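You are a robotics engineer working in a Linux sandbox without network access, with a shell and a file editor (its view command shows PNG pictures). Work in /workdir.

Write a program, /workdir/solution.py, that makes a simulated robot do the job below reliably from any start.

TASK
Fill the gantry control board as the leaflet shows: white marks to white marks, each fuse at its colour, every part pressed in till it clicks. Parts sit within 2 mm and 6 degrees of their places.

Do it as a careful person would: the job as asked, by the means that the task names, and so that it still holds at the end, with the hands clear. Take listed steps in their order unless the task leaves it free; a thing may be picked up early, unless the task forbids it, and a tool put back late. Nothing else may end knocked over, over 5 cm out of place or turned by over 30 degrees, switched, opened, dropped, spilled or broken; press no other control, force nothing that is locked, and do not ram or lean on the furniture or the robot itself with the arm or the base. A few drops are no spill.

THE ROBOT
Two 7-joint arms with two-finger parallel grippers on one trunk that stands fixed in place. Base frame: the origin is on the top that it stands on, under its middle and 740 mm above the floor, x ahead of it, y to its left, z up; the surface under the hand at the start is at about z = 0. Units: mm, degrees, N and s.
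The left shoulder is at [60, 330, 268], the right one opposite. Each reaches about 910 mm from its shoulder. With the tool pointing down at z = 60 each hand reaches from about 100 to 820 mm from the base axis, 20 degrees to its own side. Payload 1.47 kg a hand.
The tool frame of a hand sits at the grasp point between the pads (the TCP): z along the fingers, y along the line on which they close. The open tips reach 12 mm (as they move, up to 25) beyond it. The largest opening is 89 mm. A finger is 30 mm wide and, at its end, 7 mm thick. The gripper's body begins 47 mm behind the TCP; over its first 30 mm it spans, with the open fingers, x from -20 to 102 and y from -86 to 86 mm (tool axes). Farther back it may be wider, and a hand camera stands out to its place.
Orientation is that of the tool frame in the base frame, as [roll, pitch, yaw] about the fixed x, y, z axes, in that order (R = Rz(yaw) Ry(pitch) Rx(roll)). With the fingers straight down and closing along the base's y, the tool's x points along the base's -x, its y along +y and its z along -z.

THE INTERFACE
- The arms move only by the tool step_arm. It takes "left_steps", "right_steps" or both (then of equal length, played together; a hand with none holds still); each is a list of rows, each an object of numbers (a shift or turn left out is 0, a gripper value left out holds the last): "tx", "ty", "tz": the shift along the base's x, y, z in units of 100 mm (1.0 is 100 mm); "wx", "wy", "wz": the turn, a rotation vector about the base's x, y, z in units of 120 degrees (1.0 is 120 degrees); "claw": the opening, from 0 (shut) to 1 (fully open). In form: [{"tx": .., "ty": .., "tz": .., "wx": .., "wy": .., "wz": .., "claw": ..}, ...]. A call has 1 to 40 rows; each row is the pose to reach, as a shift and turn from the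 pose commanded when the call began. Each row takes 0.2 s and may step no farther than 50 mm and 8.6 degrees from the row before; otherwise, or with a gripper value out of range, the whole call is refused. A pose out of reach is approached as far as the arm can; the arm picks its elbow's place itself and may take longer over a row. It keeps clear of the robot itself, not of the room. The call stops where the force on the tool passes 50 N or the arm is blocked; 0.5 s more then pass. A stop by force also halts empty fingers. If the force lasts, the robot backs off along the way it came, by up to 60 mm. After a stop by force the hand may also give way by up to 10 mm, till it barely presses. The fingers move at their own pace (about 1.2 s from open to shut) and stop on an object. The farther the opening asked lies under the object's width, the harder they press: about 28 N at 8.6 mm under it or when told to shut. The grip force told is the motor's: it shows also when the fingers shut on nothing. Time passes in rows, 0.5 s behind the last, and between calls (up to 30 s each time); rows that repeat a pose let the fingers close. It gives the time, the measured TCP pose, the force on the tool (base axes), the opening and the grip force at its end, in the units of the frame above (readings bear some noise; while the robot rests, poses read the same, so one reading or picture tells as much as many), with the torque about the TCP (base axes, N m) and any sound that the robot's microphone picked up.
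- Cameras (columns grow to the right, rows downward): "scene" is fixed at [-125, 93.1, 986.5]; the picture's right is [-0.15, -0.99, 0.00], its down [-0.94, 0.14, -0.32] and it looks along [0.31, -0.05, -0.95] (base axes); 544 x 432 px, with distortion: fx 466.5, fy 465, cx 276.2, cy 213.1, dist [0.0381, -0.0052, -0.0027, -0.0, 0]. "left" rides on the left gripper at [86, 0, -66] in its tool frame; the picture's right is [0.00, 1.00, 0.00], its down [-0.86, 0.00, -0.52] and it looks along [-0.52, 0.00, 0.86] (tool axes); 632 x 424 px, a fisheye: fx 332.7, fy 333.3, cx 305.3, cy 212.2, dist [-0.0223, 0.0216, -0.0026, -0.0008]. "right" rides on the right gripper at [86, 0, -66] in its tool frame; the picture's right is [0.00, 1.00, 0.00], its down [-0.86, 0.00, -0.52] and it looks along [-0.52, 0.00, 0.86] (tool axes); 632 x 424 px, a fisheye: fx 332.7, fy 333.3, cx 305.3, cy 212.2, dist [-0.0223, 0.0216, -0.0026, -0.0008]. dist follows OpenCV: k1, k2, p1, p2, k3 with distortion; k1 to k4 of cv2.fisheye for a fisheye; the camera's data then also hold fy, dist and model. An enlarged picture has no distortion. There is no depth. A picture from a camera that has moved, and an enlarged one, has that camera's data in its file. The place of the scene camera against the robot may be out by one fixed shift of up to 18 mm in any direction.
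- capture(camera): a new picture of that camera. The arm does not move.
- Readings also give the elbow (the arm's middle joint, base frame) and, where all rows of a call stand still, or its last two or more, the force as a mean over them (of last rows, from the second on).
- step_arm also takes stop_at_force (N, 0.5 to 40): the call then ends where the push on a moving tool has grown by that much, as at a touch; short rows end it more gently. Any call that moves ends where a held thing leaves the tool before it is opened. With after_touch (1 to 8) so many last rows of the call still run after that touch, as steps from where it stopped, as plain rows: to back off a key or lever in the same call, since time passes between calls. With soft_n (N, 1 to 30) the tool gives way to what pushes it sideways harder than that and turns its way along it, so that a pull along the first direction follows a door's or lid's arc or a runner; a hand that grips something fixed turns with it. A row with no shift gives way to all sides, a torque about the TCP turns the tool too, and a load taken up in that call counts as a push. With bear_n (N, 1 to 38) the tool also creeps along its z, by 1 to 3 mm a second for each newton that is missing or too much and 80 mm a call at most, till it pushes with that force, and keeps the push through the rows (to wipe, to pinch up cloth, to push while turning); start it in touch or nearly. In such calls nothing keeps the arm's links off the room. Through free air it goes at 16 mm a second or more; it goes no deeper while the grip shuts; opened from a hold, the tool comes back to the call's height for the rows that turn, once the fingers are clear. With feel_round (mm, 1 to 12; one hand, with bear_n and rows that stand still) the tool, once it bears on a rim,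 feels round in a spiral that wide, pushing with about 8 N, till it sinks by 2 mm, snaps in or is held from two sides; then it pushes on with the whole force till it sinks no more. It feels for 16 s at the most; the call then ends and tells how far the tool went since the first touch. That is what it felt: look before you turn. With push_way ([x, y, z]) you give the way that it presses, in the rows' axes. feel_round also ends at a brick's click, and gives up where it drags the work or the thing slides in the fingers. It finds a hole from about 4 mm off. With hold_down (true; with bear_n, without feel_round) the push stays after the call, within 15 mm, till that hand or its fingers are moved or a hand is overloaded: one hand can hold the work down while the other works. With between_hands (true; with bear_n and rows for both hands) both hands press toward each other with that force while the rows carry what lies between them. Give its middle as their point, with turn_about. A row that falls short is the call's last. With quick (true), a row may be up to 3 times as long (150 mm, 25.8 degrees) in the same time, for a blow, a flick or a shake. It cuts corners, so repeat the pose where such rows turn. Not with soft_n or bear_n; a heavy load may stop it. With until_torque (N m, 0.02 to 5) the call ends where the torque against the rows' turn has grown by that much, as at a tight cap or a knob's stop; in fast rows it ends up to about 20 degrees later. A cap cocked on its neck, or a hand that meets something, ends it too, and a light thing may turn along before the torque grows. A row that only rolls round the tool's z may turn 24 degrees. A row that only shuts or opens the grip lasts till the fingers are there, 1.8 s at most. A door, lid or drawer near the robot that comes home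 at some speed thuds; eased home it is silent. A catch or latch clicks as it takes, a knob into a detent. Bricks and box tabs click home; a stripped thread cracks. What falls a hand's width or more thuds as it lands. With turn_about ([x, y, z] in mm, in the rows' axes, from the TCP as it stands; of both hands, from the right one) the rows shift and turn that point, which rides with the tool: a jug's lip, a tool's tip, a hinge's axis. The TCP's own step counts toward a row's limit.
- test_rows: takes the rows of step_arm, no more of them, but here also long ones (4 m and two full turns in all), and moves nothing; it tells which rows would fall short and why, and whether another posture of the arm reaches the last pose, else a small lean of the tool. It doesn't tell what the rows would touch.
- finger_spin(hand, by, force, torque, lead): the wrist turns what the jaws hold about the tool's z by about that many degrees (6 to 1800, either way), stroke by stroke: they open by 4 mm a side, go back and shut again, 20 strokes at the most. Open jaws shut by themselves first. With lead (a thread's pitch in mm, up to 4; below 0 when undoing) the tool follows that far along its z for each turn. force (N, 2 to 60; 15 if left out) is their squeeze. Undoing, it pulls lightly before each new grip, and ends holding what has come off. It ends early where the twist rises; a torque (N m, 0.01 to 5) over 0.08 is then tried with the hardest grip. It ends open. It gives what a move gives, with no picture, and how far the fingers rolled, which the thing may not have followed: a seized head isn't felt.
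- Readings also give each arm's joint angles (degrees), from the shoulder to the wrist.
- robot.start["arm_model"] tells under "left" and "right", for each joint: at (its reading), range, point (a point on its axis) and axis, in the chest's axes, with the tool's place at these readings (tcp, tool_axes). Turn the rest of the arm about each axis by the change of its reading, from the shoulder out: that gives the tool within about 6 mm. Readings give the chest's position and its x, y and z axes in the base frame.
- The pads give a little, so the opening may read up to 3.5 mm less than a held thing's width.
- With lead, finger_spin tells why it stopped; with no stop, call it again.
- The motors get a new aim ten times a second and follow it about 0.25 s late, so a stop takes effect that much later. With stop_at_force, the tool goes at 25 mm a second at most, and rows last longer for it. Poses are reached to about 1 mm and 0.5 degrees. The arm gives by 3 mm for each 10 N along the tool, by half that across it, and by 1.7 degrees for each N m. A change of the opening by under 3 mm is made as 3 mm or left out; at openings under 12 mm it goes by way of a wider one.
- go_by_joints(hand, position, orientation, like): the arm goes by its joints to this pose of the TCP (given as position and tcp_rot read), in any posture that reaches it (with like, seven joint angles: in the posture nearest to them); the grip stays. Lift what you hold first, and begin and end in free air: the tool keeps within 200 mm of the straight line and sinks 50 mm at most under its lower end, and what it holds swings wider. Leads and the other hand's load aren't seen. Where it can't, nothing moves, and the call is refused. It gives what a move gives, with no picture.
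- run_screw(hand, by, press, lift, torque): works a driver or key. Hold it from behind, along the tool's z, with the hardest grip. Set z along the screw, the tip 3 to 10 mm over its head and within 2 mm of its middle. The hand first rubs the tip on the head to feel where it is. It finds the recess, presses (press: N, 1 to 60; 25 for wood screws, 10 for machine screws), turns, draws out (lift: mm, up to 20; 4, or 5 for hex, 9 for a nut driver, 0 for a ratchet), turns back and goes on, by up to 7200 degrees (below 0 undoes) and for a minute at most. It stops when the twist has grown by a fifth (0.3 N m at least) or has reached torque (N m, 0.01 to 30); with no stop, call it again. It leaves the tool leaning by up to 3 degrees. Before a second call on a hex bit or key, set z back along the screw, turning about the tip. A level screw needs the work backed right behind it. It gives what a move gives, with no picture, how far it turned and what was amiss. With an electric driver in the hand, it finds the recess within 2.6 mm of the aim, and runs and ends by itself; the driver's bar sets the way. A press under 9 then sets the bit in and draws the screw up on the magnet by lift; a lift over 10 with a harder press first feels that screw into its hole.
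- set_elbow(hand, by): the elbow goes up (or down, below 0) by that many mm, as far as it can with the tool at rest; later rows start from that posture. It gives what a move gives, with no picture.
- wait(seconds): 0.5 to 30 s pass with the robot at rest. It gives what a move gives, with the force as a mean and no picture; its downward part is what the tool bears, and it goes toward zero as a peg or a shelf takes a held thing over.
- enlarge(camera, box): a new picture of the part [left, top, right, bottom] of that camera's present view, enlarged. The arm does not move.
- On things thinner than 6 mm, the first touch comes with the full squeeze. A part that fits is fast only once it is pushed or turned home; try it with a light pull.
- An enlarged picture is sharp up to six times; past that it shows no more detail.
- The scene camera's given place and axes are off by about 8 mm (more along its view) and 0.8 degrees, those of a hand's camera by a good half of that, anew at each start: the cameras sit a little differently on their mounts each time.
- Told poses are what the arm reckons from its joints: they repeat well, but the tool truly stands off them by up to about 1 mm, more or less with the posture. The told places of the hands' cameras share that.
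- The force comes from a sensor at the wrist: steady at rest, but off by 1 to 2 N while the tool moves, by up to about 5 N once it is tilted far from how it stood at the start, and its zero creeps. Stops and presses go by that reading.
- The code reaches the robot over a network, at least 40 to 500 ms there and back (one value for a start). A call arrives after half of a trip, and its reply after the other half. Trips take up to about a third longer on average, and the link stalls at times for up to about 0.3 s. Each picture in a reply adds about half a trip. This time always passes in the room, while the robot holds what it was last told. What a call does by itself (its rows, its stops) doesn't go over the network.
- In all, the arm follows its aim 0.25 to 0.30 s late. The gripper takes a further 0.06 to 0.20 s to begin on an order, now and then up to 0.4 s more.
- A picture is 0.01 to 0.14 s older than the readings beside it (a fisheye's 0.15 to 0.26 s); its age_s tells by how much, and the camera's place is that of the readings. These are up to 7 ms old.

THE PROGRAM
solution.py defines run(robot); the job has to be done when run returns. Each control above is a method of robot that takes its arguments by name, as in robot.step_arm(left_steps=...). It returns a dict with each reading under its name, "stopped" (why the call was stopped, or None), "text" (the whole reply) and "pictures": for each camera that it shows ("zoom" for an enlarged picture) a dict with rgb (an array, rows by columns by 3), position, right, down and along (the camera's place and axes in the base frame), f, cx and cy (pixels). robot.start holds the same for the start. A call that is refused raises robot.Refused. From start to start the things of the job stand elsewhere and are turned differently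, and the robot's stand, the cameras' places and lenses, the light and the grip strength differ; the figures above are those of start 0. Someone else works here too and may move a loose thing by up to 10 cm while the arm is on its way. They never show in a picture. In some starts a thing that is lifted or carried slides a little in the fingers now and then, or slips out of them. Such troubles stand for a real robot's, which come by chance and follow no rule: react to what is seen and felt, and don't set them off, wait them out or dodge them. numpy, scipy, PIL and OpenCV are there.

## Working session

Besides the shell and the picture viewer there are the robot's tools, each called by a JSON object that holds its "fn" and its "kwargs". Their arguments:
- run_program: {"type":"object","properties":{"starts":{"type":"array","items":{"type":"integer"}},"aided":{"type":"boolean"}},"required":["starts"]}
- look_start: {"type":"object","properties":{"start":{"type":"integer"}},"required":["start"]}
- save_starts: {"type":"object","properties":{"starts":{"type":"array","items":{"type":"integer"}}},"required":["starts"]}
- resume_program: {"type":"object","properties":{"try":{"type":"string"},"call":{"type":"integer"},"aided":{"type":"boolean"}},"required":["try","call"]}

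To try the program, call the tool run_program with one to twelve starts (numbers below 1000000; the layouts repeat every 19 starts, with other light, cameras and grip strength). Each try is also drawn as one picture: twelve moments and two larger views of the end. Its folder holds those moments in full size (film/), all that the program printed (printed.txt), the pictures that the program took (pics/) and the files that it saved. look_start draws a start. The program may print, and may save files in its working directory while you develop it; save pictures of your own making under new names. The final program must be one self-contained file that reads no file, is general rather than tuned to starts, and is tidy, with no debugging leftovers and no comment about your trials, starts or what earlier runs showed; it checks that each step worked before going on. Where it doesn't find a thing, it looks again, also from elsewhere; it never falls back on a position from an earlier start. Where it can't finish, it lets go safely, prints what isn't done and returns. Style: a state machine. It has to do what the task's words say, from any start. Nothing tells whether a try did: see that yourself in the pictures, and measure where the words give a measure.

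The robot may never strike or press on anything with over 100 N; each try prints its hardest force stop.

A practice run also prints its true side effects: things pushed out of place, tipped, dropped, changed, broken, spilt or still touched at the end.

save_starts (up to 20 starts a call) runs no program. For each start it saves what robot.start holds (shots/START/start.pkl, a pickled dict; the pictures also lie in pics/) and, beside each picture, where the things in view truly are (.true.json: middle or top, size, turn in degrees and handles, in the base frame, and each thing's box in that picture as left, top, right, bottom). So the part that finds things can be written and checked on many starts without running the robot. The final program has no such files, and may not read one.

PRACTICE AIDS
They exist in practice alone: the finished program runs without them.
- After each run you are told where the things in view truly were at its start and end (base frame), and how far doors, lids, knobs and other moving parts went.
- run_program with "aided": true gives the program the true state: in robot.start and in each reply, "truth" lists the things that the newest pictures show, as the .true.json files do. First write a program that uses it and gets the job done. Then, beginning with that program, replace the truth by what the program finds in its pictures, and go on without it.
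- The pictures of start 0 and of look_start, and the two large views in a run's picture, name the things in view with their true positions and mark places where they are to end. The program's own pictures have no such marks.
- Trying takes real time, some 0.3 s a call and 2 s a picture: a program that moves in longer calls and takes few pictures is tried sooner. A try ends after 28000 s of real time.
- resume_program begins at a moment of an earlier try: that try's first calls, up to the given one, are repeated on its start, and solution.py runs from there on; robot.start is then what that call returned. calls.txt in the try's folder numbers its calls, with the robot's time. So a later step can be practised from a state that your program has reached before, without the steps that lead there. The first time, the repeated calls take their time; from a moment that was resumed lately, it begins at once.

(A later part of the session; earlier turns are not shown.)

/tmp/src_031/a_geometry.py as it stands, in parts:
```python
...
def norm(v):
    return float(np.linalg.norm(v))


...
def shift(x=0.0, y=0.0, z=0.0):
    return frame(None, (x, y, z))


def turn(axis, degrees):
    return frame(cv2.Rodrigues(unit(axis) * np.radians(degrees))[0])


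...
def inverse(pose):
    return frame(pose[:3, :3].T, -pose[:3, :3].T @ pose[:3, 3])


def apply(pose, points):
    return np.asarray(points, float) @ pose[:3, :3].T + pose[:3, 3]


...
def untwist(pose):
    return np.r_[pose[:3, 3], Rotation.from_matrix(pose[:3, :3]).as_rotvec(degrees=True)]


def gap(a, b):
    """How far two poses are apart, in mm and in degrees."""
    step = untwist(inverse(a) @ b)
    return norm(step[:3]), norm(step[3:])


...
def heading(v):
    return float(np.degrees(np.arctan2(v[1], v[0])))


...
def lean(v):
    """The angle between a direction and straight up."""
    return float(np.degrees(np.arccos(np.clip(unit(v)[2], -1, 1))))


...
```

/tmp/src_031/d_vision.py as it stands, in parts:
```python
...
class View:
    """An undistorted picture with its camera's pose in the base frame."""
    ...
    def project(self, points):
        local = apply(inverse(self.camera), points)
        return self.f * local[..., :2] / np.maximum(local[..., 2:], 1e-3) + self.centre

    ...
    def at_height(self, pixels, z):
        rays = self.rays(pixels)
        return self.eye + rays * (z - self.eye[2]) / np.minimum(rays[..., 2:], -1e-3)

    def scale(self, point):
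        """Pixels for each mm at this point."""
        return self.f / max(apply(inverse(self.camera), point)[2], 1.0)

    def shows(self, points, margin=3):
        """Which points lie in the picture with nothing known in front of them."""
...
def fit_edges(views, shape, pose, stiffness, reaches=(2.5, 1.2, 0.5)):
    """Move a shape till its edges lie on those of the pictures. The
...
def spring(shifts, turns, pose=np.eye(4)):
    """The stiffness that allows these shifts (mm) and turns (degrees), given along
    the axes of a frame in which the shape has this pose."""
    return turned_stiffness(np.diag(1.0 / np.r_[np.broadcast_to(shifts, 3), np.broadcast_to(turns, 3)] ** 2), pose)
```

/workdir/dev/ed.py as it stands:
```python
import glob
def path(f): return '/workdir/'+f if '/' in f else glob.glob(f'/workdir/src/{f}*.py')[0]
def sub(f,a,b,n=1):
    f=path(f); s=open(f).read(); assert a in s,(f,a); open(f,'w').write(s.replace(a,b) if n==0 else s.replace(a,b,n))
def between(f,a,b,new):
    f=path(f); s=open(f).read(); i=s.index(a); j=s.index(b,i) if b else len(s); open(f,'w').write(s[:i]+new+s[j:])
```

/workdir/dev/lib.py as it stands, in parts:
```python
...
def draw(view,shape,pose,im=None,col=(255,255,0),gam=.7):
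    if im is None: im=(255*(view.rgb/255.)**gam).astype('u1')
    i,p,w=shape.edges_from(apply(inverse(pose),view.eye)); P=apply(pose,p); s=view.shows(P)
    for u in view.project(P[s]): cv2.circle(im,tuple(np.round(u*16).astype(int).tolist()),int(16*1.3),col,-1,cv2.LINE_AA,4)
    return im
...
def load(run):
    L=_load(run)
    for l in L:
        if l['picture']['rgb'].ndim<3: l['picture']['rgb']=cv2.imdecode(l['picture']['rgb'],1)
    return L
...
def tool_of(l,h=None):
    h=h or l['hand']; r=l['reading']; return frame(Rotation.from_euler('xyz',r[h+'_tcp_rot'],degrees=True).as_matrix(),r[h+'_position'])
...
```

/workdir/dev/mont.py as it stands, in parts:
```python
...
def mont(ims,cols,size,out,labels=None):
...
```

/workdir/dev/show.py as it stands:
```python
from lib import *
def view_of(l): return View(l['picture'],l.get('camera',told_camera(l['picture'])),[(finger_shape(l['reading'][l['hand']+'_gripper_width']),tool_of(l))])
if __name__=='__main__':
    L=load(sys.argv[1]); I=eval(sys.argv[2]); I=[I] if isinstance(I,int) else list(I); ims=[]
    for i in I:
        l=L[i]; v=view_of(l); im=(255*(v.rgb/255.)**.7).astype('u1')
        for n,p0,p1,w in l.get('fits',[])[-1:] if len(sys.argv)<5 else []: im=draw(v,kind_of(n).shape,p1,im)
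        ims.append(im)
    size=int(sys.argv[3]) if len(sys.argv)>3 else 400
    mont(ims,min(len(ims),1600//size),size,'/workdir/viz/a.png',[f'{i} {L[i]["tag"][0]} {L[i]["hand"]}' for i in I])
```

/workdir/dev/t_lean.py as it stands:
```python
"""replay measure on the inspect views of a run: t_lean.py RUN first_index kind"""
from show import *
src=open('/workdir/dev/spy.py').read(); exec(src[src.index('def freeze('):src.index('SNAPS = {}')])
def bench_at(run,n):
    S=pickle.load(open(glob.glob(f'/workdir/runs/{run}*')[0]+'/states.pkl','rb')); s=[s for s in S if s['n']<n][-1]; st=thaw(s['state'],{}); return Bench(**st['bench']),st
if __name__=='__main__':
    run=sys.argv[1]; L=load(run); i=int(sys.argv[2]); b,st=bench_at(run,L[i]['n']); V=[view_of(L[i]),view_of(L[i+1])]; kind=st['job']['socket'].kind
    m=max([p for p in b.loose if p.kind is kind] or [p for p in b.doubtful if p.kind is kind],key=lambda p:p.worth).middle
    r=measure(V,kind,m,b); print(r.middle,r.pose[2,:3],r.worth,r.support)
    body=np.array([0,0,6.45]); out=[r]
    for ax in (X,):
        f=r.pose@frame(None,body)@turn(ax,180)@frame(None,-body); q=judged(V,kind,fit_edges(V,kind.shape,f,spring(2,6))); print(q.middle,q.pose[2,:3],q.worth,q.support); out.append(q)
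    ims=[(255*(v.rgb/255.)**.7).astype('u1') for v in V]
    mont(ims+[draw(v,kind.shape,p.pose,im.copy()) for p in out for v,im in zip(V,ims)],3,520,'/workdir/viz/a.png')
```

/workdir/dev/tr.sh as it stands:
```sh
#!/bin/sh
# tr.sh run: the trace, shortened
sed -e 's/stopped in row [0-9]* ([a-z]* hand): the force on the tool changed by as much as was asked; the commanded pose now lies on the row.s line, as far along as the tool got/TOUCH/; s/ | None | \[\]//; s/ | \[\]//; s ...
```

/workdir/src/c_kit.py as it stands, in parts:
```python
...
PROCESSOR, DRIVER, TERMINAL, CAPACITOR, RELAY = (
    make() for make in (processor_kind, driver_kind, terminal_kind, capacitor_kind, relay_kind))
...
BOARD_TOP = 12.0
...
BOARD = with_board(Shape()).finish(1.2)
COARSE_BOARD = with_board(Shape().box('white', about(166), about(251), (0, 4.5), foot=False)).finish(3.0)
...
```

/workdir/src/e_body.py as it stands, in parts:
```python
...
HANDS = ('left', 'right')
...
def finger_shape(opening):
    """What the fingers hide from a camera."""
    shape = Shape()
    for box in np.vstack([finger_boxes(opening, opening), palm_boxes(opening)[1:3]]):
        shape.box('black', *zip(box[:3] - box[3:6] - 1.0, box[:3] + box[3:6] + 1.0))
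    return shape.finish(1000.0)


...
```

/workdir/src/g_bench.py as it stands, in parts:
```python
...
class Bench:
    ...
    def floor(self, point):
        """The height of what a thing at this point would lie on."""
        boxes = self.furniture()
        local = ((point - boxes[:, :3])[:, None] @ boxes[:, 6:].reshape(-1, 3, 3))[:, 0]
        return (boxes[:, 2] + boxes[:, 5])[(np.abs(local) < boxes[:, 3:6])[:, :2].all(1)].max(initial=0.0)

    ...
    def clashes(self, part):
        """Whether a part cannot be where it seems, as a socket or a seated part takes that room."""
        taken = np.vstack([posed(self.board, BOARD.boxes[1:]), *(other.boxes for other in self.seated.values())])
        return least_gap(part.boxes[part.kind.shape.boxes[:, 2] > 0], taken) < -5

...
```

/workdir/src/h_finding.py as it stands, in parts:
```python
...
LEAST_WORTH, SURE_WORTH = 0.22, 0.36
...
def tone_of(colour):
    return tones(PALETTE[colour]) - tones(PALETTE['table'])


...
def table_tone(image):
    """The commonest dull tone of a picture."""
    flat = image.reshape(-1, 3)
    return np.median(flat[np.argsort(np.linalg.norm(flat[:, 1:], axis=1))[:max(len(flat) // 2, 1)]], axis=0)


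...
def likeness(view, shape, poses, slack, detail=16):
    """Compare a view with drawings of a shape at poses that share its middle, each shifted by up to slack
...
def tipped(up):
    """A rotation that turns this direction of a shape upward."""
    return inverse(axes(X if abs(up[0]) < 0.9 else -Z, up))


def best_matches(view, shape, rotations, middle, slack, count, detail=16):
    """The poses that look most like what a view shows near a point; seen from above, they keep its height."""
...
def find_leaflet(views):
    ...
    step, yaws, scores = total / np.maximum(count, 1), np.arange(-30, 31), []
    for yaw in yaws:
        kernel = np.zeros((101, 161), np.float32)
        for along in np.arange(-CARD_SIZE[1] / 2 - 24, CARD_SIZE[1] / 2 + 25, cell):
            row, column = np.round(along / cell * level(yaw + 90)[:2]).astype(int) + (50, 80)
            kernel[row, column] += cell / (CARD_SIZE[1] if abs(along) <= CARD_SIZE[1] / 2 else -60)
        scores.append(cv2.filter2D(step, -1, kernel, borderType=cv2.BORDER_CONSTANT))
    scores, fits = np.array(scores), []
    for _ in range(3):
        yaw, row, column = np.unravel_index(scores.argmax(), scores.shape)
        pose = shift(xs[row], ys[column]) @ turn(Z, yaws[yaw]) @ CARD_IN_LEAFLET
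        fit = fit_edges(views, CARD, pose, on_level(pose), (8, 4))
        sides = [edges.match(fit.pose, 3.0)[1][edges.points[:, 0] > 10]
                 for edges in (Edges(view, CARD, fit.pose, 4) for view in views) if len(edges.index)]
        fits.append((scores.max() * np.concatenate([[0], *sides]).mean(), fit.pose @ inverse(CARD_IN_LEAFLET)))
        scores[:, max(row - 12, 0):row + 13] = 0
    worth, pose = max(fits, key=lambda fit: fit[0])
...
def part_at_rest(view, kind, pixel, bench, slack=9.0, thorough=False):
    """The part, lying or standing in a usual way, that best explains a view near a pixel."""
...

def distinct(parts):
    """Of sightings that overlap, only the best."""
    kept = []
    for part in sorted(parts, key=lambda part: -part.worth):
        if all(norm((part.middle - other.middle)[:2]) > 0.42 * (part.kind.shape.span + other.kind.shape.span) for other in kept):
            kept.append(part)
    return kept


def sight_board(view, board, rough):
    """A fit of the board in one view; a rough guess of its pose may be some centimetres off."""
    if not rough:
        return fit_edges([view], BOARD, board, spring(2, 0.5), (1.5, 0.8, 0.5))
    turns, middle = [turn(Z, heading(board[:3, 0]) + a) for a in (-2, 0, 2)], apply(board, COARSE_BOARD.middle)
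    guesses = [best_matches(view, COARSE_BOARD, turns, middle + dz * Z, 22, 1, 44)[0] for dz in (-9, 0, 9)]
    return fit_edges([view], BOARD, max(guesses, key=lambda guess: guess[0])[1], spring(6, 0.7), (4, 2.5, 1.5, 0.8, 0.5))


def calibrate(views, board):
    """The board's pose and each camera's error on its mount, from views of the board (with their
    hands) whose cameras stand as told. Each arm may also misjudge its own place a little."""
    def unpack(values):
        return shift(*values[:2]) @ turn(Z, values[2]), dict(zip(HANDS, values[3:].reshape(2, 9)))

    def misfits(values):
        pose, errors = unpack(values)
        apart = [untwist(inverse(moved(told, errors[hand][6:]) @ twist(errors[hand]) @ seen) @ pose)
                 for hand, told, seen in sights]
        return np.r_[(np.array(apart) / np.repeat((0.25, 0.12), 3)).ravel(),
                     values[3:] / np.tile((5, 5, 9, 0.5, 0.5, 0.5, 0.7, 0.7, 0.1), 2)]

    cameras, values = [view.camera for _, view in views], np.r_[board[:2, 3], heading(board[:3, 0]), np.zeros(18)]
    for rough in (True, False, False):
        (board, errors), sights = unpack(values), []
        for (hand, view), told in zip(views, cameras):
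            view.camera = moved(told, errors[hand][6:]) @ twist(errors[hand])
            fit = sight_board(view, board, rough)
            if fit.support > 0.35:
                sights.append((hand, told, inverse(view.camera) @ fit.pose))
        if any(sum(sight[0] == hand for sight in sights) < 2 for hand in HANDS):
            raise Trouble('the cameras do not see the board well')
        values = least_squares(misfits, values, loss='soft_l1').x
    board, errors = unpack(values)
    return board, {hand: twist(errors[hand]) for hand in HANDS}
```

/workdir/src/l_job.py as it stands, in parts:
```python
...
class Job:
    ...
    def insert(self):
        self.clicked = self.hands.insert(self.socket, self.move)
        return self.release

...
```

```bash
cd /workdir && cat > /tmp/e6.py <<'EOF'
import sys; sys.path.insert(0,'/workdir/dev')
from ed import *
between('h',"def sight_board(view, board, rough):","def calibrate",'''def board_in(view, board):
    """A fit of the board in one view, from a guess of its pose that may be some centimetres off."""
    fits = [fit_edges([view], BOARD, board, spring(2, 0.5), (1.5, 0.8, 0.5))]
    turns, middle = [turn(Z, heading(board[:3, 0]) + a) for a in (-2, 0, 2)], apply(board, COARSE_BOARD.middle)
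    for height in (0, -7, 7, -14, 14):
        if fits[-1].support < 0.65:
            _, guess = best_matches(view, COARSE_BOARD, turns, middle + height * Z, 22, 1, 44)[0]
            guess = fit_edges([view], BOARD, guess, spring(6, 0.7), (6, 5, 4, 3, 2)).pose
            fits.append(fit_edges([view], BOARD, guess, spring(2, 0.5), (1.5, 0.8, 0.5)))
    return max(fits, key=lambda fit: fit.support)


''')
sub('h',"    for rough in (True, False, False):","    for _ in range(3):")
sub('h',"            fit = sight_board(view, board, rough)\n            if fit.support > 0.35:","            fit = board_in(view, board)\n            if fit.support > 0.5:")
EOF
python3 /tmp/e6.py; cat > dev/t_cal2.py <<'EOF'
from t_mos2 import *
rng=np.random.default_rng(1)
for run in eval('RUNS'+(sys.argv[1] if len(sys.argv)>1 else '')):
    b=pickle.load(open(f'/workdir/runs/{run}/bench.pkl','rb')); L=load(run)
    mk=lambda l:View(l['picture'],tool_of(l)@b['mount'][l['hand']],[(finger_shape(l['reading'][l['hand']+'_gripper_width']),tool_of(l))])
    p=b['board']@shift(*rng.normal(0,6,2))@turn(Z,rng.normal(0,.6))
    V=[(l['hand'],mk(l)) for l in L[:60] if l['tag'][0]=='survey' and abs(tool_of(l)[2,3]-175)<2]
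    print(run,[round(float(board_in(v,p).support),2) for _,v in V],end=' '); t=time.time()
    try: board,corr=calibrate(V,p)
    except Trouble: print('FAIL'); continue
    print(untwist(inverse(b['board'])@board)[[0,1,5]],[np.round(gap(corr[h],b['corr'][h])[0],2).item() for h in HANDS],min(round(board_in(v,board).support,2) for _,v in V),f'{time.time()-t:.1f}s',flush=True)
EOF
OMP_NUM_THREADS=1 timeout 570 python3 dev/t_cal2.py '[11:]'
```

```text
028_start22 [0.78, 0.78, 0.84, 0.74, 0.76, 0.76, 0.77, 0.74, 0.73, 0.83] [0. 0. 0.] [0.01, 0.01] 0.73 2.6s
028_start25 [0.79, 0.83, 0.84, 0.74, 0.77, 0.67, 0.69, 0.68, 0.68, 0.75] [ 0.  0. -0.] [0.01, 0.0] 0.67 2.7s
029_start27 [0.77, 0.7, 0.74, 0.7, 0.7, 0.74, 0.67, 0.76] [-0.01  0.   -0.  ] [0.08, 0.01] 0.67 1.8s
029_start30 [0.68, 0.75, 0.72, 0.71, 0.73, 0.83, 0.81, 0.76, 0.77, 0.76] [0. 0. 0.] [0.0, 0.01] 0.72 2.0s
029_start31 [0.71, 0.72, 0.7, 0.7, 0.78, 0.75, 0.75, 0.78] [ 0. -0. -0.] [0.01, 0.02] 0.7 1.8s
029_start37 [0.79, 0.8, 0.74, 0.78, 0.76, 0.77, 0.81, 0.77, 0.81] [-0. -0. -0.] [0.01, 0.0] 0.75 2.2s
030_start40 [0.65, 0.63, 0.7, 0.67, 0.67, 0.67, 0.68, 0.68, 0.69, 0.73] [ 0. -0. -0.] [0.0, 0.02] 0.63 6.4s
030_start46 [0.82, 0.7, 0.79, 0.75, 0.64, 0.75, 0.7, 0.73] [-0. -0. -0.] [0.0, 0.01] 0.64 3.8s
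030_start47 [0.78, 0.8, 0.81, 0.73, 0.75, 0.81, 0.81, 0.76, 0.72, 0.57] [0. 0. 0.] [0.01, 0.02] 0.73 3.1s
030_start48 [0.75, 0.75, 0.75, 0.71, 0.73, 0.78, 0.78, 0.74, 0.72, 0.81] [ 0. -0. -0.] [0.01, 0.01] 0.71 2.7s
030_start51 [0.75, 0.37, 0.42, 0.73, 0.74, 0.81, 0.81, 0.78, 0.77, 0.85] [ 0. -0. -0.] [0.01, 0.01] 0.73 3.3s
030_start53 [0.71, 0.71, 0.76, 0.7, 0.7, 0.82, 0.82, 0.78, 0.76, 0.84] [-0. -0. -0.] [0.02, 0.01] 0.7 3.3s
030_start54 [0.75, 0.76, 0.71, 0.73, 0.72, 0.72, 0.69, 0.7, 0.7] [0.05 0.03 0.  ] [0.46, 0.01] 0.69 2.0s
030_start55 [0.7, 0.72, 0.72, 0.76, 0.7, 0.76, 0.73, 0.73, 0.77, 0.75] [-0. -0.  0.] [0.0, 0.01] 0.7 2.6s
031_start38 [0.73, 0.72, 0.76, 0.72, 0.69, 0.74, 0.76, 0.72, 0.71, 0.78] [ 0.  0. -0.] [0.02, 0.01] 0.69 3.2s
031_start39 [0.65, 0.64, 0.68, 0.65, 0.58, 0.68, 0.65, 0.66] [-0. -0.  0.] [0.02, 0.01] 0.58 9.2s
031_start41 [0.68, 0.34, 0.73, 0.63, 0.67, 0.76, 0.76, 0.74, 0.72, 0.81] [-0.  0. -0.] [0.01, 0.01] 0.63 8.1s
031_start42 [0.69, 0.66, 0.72, 0.69, 0.69, 0.77, 0.77, 0.76, 0.75, 0.79] [ 0. -0. -0.] [0.02, 0.01] 0.66 3.3s
031_start43 [0.79, 0.79, 0.81, 0.77, 0.77, 0.38, 0.72, 0.73, 0.69, 0.74] [ 0. -0. -0.] [0.01, 0.01] 0.69 4.7s
031_start44 [0.71, 0.74, 0.78, 0.7, 0.71, 0.76, 0.74, 0.73, 0.68, 0.52] [-0.02  0.03 -0.02] [1.23, 0.03] 0.68 4.5s
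031_start45 [0.71, 0.73, 0.71, 0.73, 0.7, 0.85, 0.81, 0.77, 0.79, 0.74] [ 0. -0. -0.] [0.0, 0.01] 0.7 2.6s
031_start49 [0.66, 0.68, 0.67, 0.67, 0.64, 0.78, 0.76, 0.72, 0.74, 0.71] [ 0.  0. -0.] [0.01, 0.01] 0.64 5.0s
031_start50 [0.77, 0.78, 0.76, 0.77, 0.77, 0.74, 0.76, 0.76] [ 0.  0. -0.] [0.0, 0.02] 0.74 2.0s
031_start52 [0.8, 0.82, 0.76, 0.8, 0.77, 0.66, 0.64, 0.64, 0.69, 0.67] [-0. -0. -0.] [0.02, 0.01] 0.63 6.9s
031_start56 [0.77, 0.78, 0.75, 0.76, 0.74, 0.75, 0.77, 0.73, 0.8] [-0. -0. -0.] [0.01, 0.0] 0.73 2.3s
031_start65 [0.68, 0.78, 0.77, 0.77, 0.73, 0.73, 0.7, 0.75] [-0. -0. -0.] [0.01, 0.01] 0.7 2.2s
```

```bash
cd /workdir && sed -i 's/            if fit.support > 0.5:/            if fit.support > 0.45:/' src/h_finding.py && dev/tr.sh 031_start41 | grep -v "{} pos" | grep -n "^\[S" | awk '{print $1,$2,$3,$5,$6,$7}' | sed -n 30,140p | paste - - - | column -t | cut -c1-200
```

```text
bash: column: command not found
```

```bash
cd /workdir && python3 - <<'EOF'
import sys; sys.path.insert(0,'/workdir/dev')
from t_lean import *
L=load('031_start41')
print([(i,l['n'],l['tag'][0][:3],int(tool_of(l)[2,3])) for i,l in enumerate(L) if tool_of(l)[2,3]>230 and i>22])
EOF
```

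```text
[(79, 378, 'loc', 309), (86, 399, 'sur', 325), (87, 402, 'sur', 322), (88, 405, 'sur', 323), (89, 408, 'sur', 325), (90, 411, 'sur', 325), (91, 414, 'sur', 325), (92, 418, 'sur', 324), (93, 421, 'sur', 325), (94, 424, 'sur', 323), (95, 427, 'sur', 325), (96, 430, 'sur', 325), (97, 433, 'sur', 324), (111, 522, 'sea', 359), (120, 559, 'sur', 301), (121, 562, 'sur', 320), (122, 565, 'sur', 320), (123, 568, 'sur', 320), (124, 571, 'sur', 315), (125, 576, 'sur', 319), (126, 581, 'sur', 321), (127, 584, 'sur', 321), (128, 587, 'sur', 320), (129, 590, 'sur', 320), (130, 593, 'sur', 315), (139, 623, 'sur', 321), (140, 626, 'sur', 315), (141, 629, 'sur', 316), (142, 632, 'sur', 315), (143, 635, 'sur', 318), (144, 638, 'sur', 320), (145, 642, 'sur', 316), (146, 645, 'sur', 316), (147, 648, 'sur', 315), (148, 651, 'sur', 321), (149, 654, 'sur', 321), (150, 657, 'sur', 325), (173, 771, 'sea', 329), (177, 794, 'sea', 328), (206, 965, 'sea', 355), (270, 1175, 'sur', 324), (271, 1179, 'sur', 317), (272, 1182, 'sur', 321), (273, 1185, 'sur', 321), (274, 1188, 'sur', 324), (275, 1191, 'sur', 323), (276, 1195, 'sur', 316), (277, 1198, 'sur', 322), (278, 1201, 'sur', 325), (279, 1204, 'sur', 325), (280, 1207, 'sur', 323), (281, 1210, 'sur', 322), (290, 1240, 'sur', 324), (291, 1243, 'sur', 323), (292, 1246, 'sur', 320), (293, 1249, 'sur', 322), (294, 1252, 'sur', 322), (295, 1256, 'sur', 317), (296, 1261, 'sur', 323), (297, 1264, 'sur', 325), (298, 1267, 'sur', 317), (299, 1270, 'sur', 322), (300, 1273, 'sur', 316), (301, 1276, 'sur', 324), (310, 1306, 'sur', 318), (311, 1309, 'sur', 315), (312, 1312, 'sur', 315), (313, 1315, 'sur', 315), (314, 1318, 'sur', 316), (315, 1322, 'sur', 322), (316, 1326, 'sur', 316), (317, 1329, 'sur', 315), (318, 1332, 'sur', 316), (319, 1335, 'sur', 316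), (320, 1338, 'sur', 318), (321, 1341, 'sur', 324), (387, 1534, 'sur', 320), (388, 1537, 'sur', 320), (389, 1540, 'sur', 315), (390, 1543, 'sur', 316), (391, 1546, 'sur', 319), (392, 1549, 'sur', 325), (393, 1553, 'sur', 321), (394, 1556, 'sur', 325), (395, 1559, 'sur', 325), (396, 1562, 'sur', 325), (397, 1565, 'sur', 321), (398, 1568, 'sur', 320), (405, 1592, 'sur', 325), (406, 1595, 'sur', 319), (407, 1598, 'sur', 319), (408, 1601, 'sur', 322), (409, 1604, 'sur', 324), (410, 1608, 'sur', 315), (411, 1613, 'sur', 325), (412, 1616, 'sur', 325), (413, 1619, 'sur', 318), (414, 1622, 'sur', 325), (415, 1625, 'sur', 324), (416, 1628, 'sur', 322), (423, 1652, 'sur', 324), (424, 1655, 'sur', 324), (425, 1658, 'sur', 324), (426, 1661, 'sur', 324), (427, 1664, 'sur', 324), (428, 1667, 'sur', 322), (429, 1671, 'sur', 317), (430, 1674, 'sur', 316), (431, 1677, 'sur', 316), (432, 1680, 'sur', 317), (433, 1683, 'sur', 316), (434, 1686, 'sur', 324), (500, 1866, 'sur', 322), (501, 1869, 'sur', 322), (502, 1872, 'sur', 322), (503, 1875, 'sur', 318), (504, 1878, 'sur', 319), (505, 1881, 'sur', 322), (506, 1885, 'sur', 324), (507, 1888, 'sur', 325), (508, 1891, 'sur', 319), (509, 1894, 'sur', 324), (510, 1897, 'sur', 319), (511, 1900, 'sur', 321), (520, 1931, 'sur', 320), (521, 1934, 'sur', 317), (522, 1937, 'sur', 320), (523, 1940, 'sur', 320), (524, 1943, 'sur', 320), (525, 1947, 'sur', 320), (526, 1950, 'sur', 325), (527, 1953, 'sur', 321), (528, 1956, 'sur', 326), (529, 1959, 'sur', 325), (530, 1962, 'sur', 323), (537, 1988, 'sur', 299), (538, 1991, 'sur', 325), (539, 1994, 'sur', 322), (540, 1997, 'sur', 321), (541, 2000, 'sur', 325), (542, 2003, 'sur', 323), (543, 2007, 'sur', 322), (544, 2010, 'sur', 324), (545, 2013, 'sur', 316), (546, 2016, 'sur', 318), (547, 2019, 'sur', 315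), (612, 2207, 'sur', 324), (613, 2210, 'sur', 324), (614, 2213, 'sur', 324), (615, 2216, 'sur', 318), (616, 2219, 'sur', 321), (617, 2222, 'sur', 321), (618, 2226, 'sur', 316), (619, 2229, 'sur', 316), (620, 2232, 'sur', 316), (621, 2235, 'sur', 323), (622, 2238, 'sur', 319), (623, 2241, 'sur', 323), (632, 2271, 'sur', 323), (633, 2274, 'sur', 319), (634, 2277, 'sur', 319), (635, 2281, 'sur', 319), (636, 2284, 'sur', 323), (637, 2287, 'sur', 324), (638, 2291, 'sur', 317), (639, 2294, 'sur', 324), (640, 2297, 'sur', 323), (641, 2300, 'sur', 325), (642, 2303, 'sur', 324), (643, 2306, 'sur', 324), (652, 2336, 'sur', 299), (653, 2339, 'sur', 321), (654, 2342, 'sur', 317), (655, 2345, 'sur', 321), (656, 2348, 'sur', 318), (657, 2351, 'sur', 318), (658, 2356, 'sur', 322), (659, 2359, 'sur', 325), (660, 2362, 'sur', 315), (661, 2365, 'sur', 321), (662, 2368, 'sur', 316), (663, 2371, 'sur', 312), (727, 2556, 'sur', 323), (728, 2559, 'sur', 325), (729, 2562, 'sur', 325), (730, 2565, 'sur', 320), (731, 2568, 'sur', 320), (732, 2571, 'sur', 319), (733, 2575, 'sur', 316), (734, 2578, 'sur', 315), (735, 2581, 'sur', 315), (736, 2584, 'sur', 320), (737, 2587, 'sur', 320), (738, 2590, 'sur', 325), (747, 2624, 'sur', 324), (748, 2628, 'sur', 318), (749, 2631, 'sur', 319), (750, 2634, 'sur', 318), (751, 2637, 'sur', 318), (752, 2640, 'sur', 325), (753, 2644, 'sur', 324), (754, 2647, 'sur', 325), (755, 2650, 'sur', 325), (756, 2653, 'sur', 325), (757, 2656, 'sur', 323), (758, 2659, 'sur', 322), (765, 2683, 'sur', 324), (766, 2686, 'sur', 323), (767, 2689, 'sur', 319), (768, 2692, 'sur', 323), (769, 2695, 'sur', 323), (770, 2699, 'sur', 316), (771, 2704, 'sur', 324), (772, 2707, 'sur', 325), (773, 2710, 'sur', 317), (774, 2713, 'sur', 323), (775, 2716, 'sur', 317), (776, 2719, 'sur', 324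)]
```

```bash
cd /workdir && cat > /tmp/e7.py <<'EOF'
import sys; sys.path.insert(0,'/workdir/dev')
from ed import *
sub('h',"def distinct(parts):",'''def scan_board(views, kind, bench):
    """The parts of a kind that seem to lie on the board or against it, where their colour may not stand out."""
    parts = []
    for x, y in itertools.product(range(-80, 81, 40), range(-120, 121, 40)):
        spot = apply(bench.board, (x, y, BOARD_TOP))
        shares = [view.shows(spot + 20 * np.array([X, Y, -X, -Y, Z])).mean() for view in views]
        for share, view in sorted(zip(shares, views), key=lambda option: -option[0])[:2]:
            parts += [part_at_rest(view, kind, view.project(spot), bench, 22)] if share > 0.5 else []
    return [part for part in parts if part and part.worth > LEAST_WORTH / 2 and not bench.clashes(part)]


def distinct(parts):''')
EOF
python3 /tmp/e7.py; cat > dev/t_scan.py <<'EOF'
from t_lean import *
run='031_start41'; L=load(run)
for I in ([79],range(86,98),[111],range(120,131),range(139,151),range(270,282),range(290,302)):
    b,st=bench_at(run,L[I[0]]['n']); V=[view_of(L[i]) for i in I]
    for v in V: v.blockers+=[(p.kind.shape,p.pose) for p in b.seated.values()]
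    t=time.time(); r=distinct(scan_board(V,TERMINAL,b))
    print(I,len(b.seated),f'{time.time()-t:.1f}s',[(p.middle.round().tolist(),round(float(p.worth),2)) for p in r[:5]],flush=True)
EOF
OMP_NUM_THREADS=1 python3 dev/t_scan.py; cd dev; python3 show.py 031_start41 '[79,111,124,127]' 780 x
```

```text
[79] 6 3.2s [([224.0, 102.0, 11.0], 0.24), ([369.0, -57.0, 11.0], 0.23), ([327.0, 82.0, 19.0], 0.2), ([361.0, 86.0, 19.0], 0.19), ([367.0, 138.0, 19.0], 0.16)]
range(86, 98) 6 12.2s [([325.0, 124.0, 19.0], 0.27), ([395.0, -21.0, 18.0], 0.25), ([361.0, 86.0, 11.0], 0.23), ([222.0, 102.0, 11.0], 0.22), ([303.0, -12.0, 18.0], 0.19)]
[111] 6 6.0s [([326.0, 34.0, 19.0], 0.32), ([360.0, 83.0, 18.0], 0.28), ([368.0, -8.0, 11.0], 0.27), ([368.0, -55.0, 18.0], 0.26), ([303.0, -18.0, 18.0], 0.21)]
range(120, 131) 6 12.7s [([326.0, 130.0, 18.0], 0.33), ([224.0, -52.0, 11.0], 0.23), ([225.0, 148.0, 11.0], 0.23), ([359.0, 57.0, 18.0], 0.21), ([361.0, 94.0, 19.0], 0.21)]
range(139, 151) 6 11.6s [([356.0, 150.0, 11.0], 0.26), ([226.0, -54.0, 11.0], 0.26), ([388.0, -45.0, 18.0], 0.21), ([298.0, 149.0, 11.0], 0.21), ([297.0, -74.0, 11.0], 0.2)]
range(270, 282) 11 11.7s [([326.0, 37.0, 18.0], 0.38), ([323.0, 126.0, 19.0], 0.27), ([233.0, 152.0, 11.0], 0.21), ([366.0, 133.0, 11.0], 0.21), ([360.0, 54.0, 11.0], 0.2)]
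range(290, 302) 11 12.4s [([358.0, 27.0, 18.0], 0.2), ([222.0, 9.0, 11.0], 0.19), ([323.0, 77.0, 18.0], 0.18), ([295.0, -15.0, 19.0], 0.18), ([222.0, 50.0, 11.0], 0.18)]
```

View /workdir/viz/a.png

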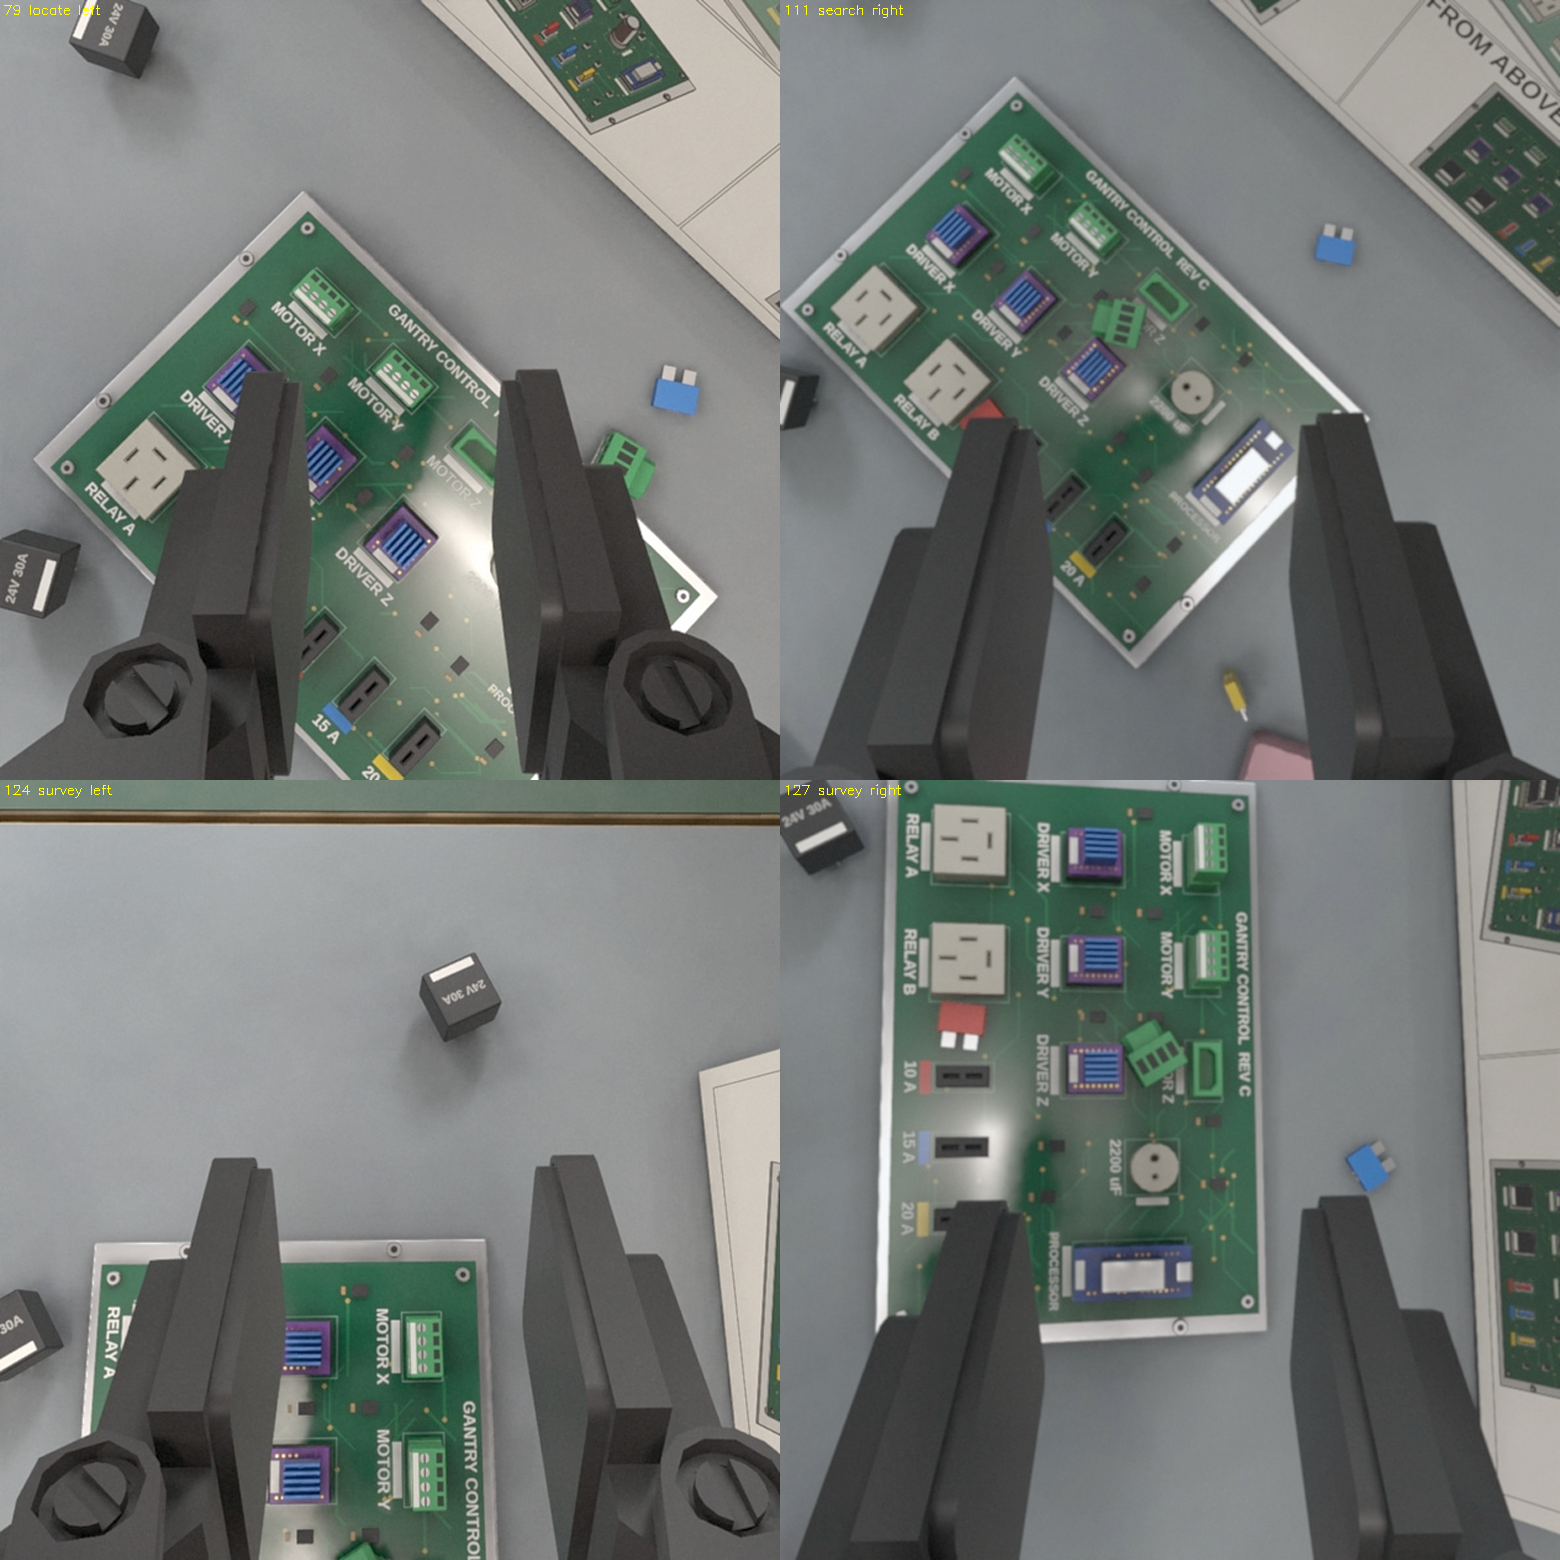

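```bash
cd /workdir && cat > /tmp/t.py <<'EOF'
import sys; sys.path.insert(0,'/workdir/dev')
from t_lean import *
run='031_start41'; L=load(run); true=np.array([326,36,19.])
for i in [111,*range(120,131),*range(139,151),*range(270,282),*range(290,302),*range(310,322),*range(387,399)]:
    b,st=bench_at(run,L[i]['n']); v=view_of(L[i]); v.blockers+=[(p.kind.shape,p.pose) for p in b.seated.values()]
    sh=v.shows(true+20*np.array([X,Y,-X,-Y,Z])).mean()
    if sh<.5: continue
    out=[]
    for off,sl,th in ((0,9,False),(12,22,False),(12,22,True)):
        p=part_at_rest(v,TERMINAL,v.project(true+off*X+off*Y),b,sl,th); out.append(p and (p.middle.round().tolist(),round(float(p.worth),2),round(float(p.support),2)))
    sc=best_matches(v,TERMINAL.shape,[turn(Z,a)@tipped(X) for a in range(0,360,12)],true,5,1)[0][0]
    print(i,sh,round(lean(v.eye-true)),f'{sc:.2f}',out)
EOF
OMP_NUM_THREADS=1 python3 /tmp/t.py
```

```text
111 0.8 5 0.58 [([326.0, 35.0, 18.0], 0.32, 0.57), ([326.0, 34.0, 19.0], 0.32, 0.57), ([326.0, 34.0, 19.0], 0.32, 0.57)]
127 0.8 10 0.29 [None, ([359.0, 57.0, 18.0], 0.21, 0.31), ([359.0, 57.0, 18.0], 0.21, 0.31)]
146 0.8 16 0.19 [([321.0, 29.0, 24.0], 0.07, 0.16), ([350.0, 73.0, 19.0], 0.23, 0.36), ([350.0, 73.0, 19.0], 0.23, 0.36)]
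277 0.8 5 0.67 [([326.0, 37.0, 18.0], 0.37, 0.56), ([326.0, 37.0, 18.0], 0.37, 0.55), ([326.0, 37.0, 18.0], 0.37, 0.55)]
297 0.8 12 0.23 [([316.0, 30.0, 24.0], 0.13, 0.28), ([323.0, 68.0, 19.0], 0.11, 0.2), ([323.0, 68.0, 19.0], 0.11, 0.2)]
317 0.8 15 0.22 [([320.0, 28.0, 24.0], 0.07, 0.17), ([349.0, 73.0, 18.0], 0.25, 0.37), ([349.0, 73.0, 18.0], 0.25, 0.37)]
394 0.8 6 0.44 [([325.0, 40.0, 19.0], 0.13, 0.23), ([362.0, 28.0, 18.0], 0.15, 0.25), ([327.0, 35.0, 18.0], 0.31, 0.65)]
```

```bash
cd /workdir && cat > /tmp/t.py <<'EOF'
import sys; sys.path.insert(0,'/workdir/dev')
from t_lean import *
run='031_start41'; L=load(run); true=np.array([326,36,19.])
b,st=bench_at(run,L[277]['n']); v=view_of(L[277]); p=part_at_rest(v,TERMINAL,v.project(true),b,9); print(p.pose)
ims=[]
for i in (111,127,146,277,297,394):
    b,st=bench_at(run,L[i]['n']); v=view_of(L[i]); v.blockers+=[(q.kind.shape,q.pose) for q in b.seated.values()]
    im=draw(v,TERMINAL.shape,p.pose); c=v.project(true).astype(int); r=int(40*v.scale(true))
    im0=(255*(v.rgb/255.)**.7).astype('u1')
    ims+=[im0[max(c[1]-r,0):c[1]+r,max(c[0]-r,0):c[0]+r]]
    print(i,likeness(v,TERMINAL.shape,[p.pose],4)[0],likeness(v,TERMINAL.shape,[p.pose],4,22)[0],v.floor if 0 else b.floor(v.at_height(v.project(true),12)),v.scale(true))
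mont(ims,3,500,'/workdir/viz/a.png')
EOF
OMP_NUM_THREADS=1 python3 /tmp/t.py
```

```text
[[  0.01  -0.85   0.53 323.88]
 [ -0.    -0.53  -0.85  40.31]
 [  1.     0.    -0.01  18.47]
 [  0.     0.     0.     1.  ]]
111 [0.58] [0.6] 12.0 1.6184063784478275
127 [0.31] [0.34] 12.0 1.8251839858873953
146 [0.18] [0.22] 12.0 1.7844685869767742
277 [0.68] [0.67] 12.0 1.8589426243195917
297 [0.22] [0.25] 12.0 1.833055602159009
394 [0.44] [0.46] 12.0 1.8390545558915916
```

View /workdir/viz/a.png

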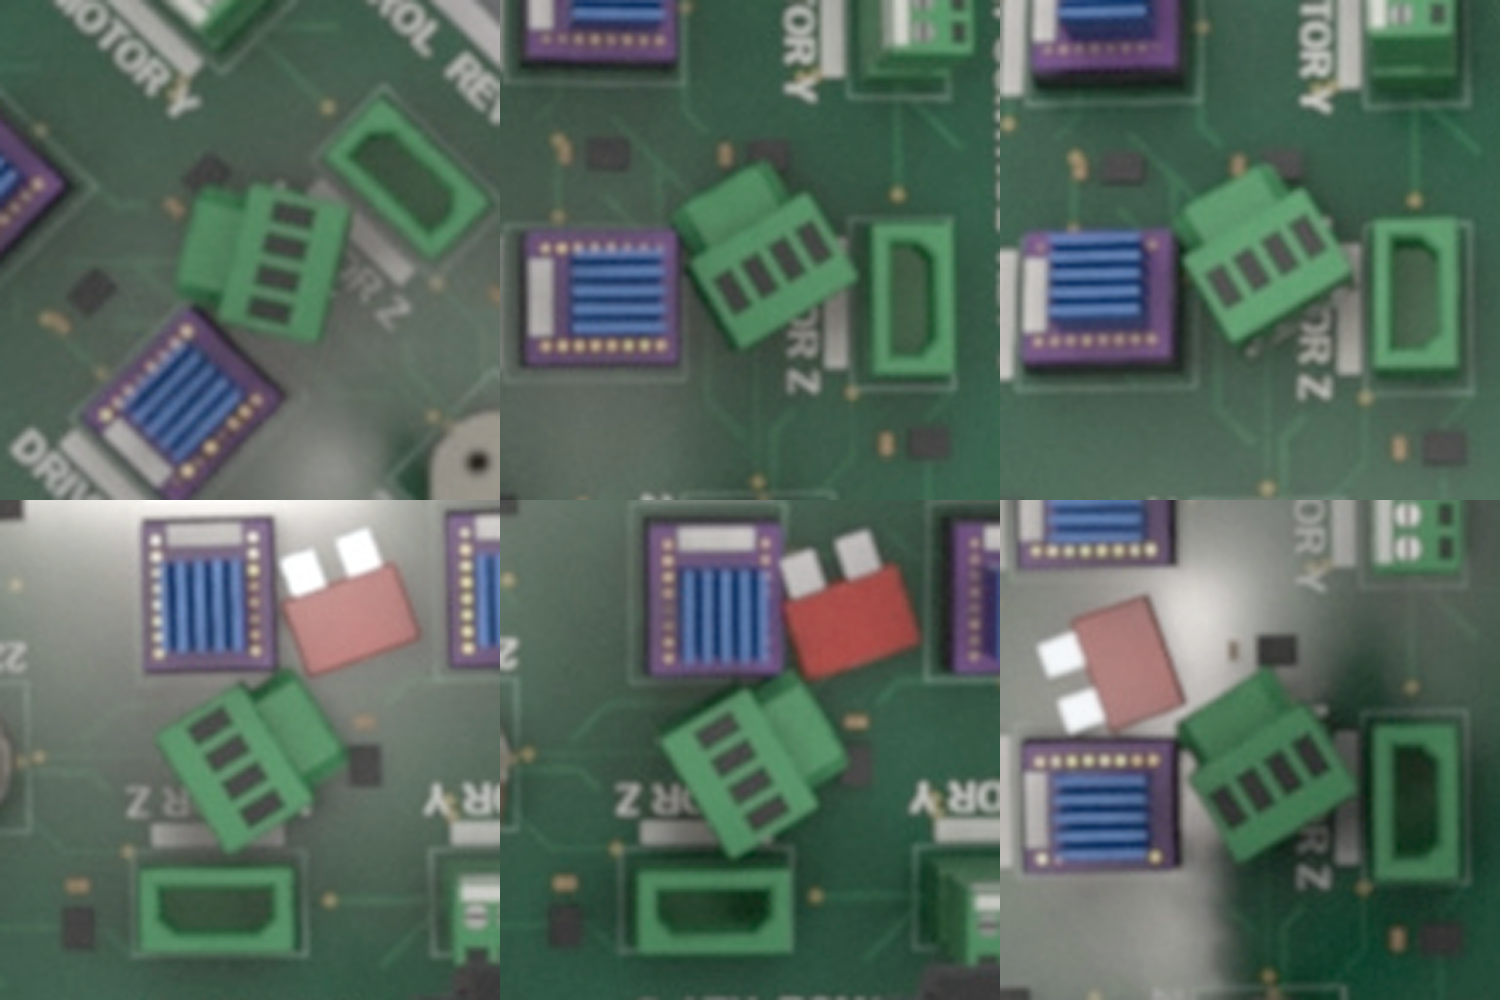

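```bash
cd /workdir && cat > /tmp/e8.py <<'EOF'
import sys; sys.path.insert(0,'/workdir/dev')
from ed import *
between('h',"def table_tone(image):","def correlations",'''def table_tone(image):
    """The tone of the bare table in a picture's light, from its dull half; as far as that is green, it is the board's."""
    flat, board = image.reshape(-1, 3), tone_of('laminate')
    dull = np.median(flat[np.argsort(np.linalg.norm(flat[:, 1:], axis=1))[:max(len(flat) // 2, 1)]], axis=0)
    return dull - np.clip(1.2 * dull[1] / board[1] - 0.2, 0, 1) * board


''')
EOF
cp src/h_finding.py /tmp/h_before.py; python3 /tmp/e8.py; OMP_NUM_THREADS=1 python3 /tmp/t.py; OMP_NUM_THREADS=1 python3 dev/t_scan.py
```

```text
[[  0.01  -0.85   0.53 323.88]
 [ -0.    -0.53  -0.85  40.31]
 [  1.     0.    -0.01  18.47]
 [  0.     0.     0.     1.  ]]
111 [0.58] [0.6] 12.0 1.6184063784478275
127 [0.36] [0.4] 12.0 1.8251839858873953
146 [0.22] [0.3] 12.0 1.7844685869767742
277 [0.68] [0.67] 12.0 1.8589426243195917
297 [0.26] [0.31] 12.0 1.833055602159009
394 [0.44] [0.46] 12.0 1.8390545558915916
[79] 6 2.6s [([224.0, 102.0, 11.0], 0.24), ([369.0, -57.0, 11.0], 0.23), ([327.0, 82.0, 19.0], 0.2), ([361.0, 86.0, 19.0], 0.19), ([367.0, 138.0, 19.0], 0.16)]
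range(86, 98) 6 9.3s [([395.0, -21.0, 18.0], 0.25), ([361.0, 86.0, 11.0], 0.23), ([222.0, 102.0, 11.0], 0.22), ([303.0, -12.0, 18.0], 0.19), ([360.0, 58.0, 19.0], 0.18)]
[111] 6 4.3s [([326.0, 34.0, 19.0], 0.32), ([360.0, 83.0, 18.0], 0.28), ([368.0, -8.0, 11.0], 0.27), ([368.0, -55.0, 18.0], 0.26), ([303.0, -18.0, 18.0], 0.21)]
range(120, 131) 6 10.1s [([326.0, 130.0, 18.0], 0.28), ([296.0, -15.0, 19.0], 0.23), ([224.0, -52.0, 11.0], 0.23), ([225.0, 148.0, 11.0], 0.23), ([359.0, 57.0, 18.0], 0.21)]
range(139, 151) 6 11.0s [([356.0, 150.0, 11.0], 0.26), ([226.0, -54.0, 11.0], 0.26), ([388.0, -45.0, 18.0], 0.21), ([298.0, 149.0, 11.0], 0.21), ([297.0, -74.0, 11.0], 0.2)]
range(270, 282) 11 10.0s [([326.0, 37.0, 18.0], 0.38), ([323.0, 126.0, 19.0], 0.26), ([233.0, 152.0, 11.0], 0.21), ([366.0, 133.0, 11.0], 0.21), ([360.0, 54.0, 11.0], 0.2)]
range(290, 302) 11 11.2s [([323.0, 79.0, 19.0], 0.21), ([295.0, -15.0, 19.0], 0.2), ([358.0, 27.0, 18.0], 0.2), ([222.0, 9.0, 11.0], 0.19), ([222.0, 50.0, 11.0], 0.18)]
```

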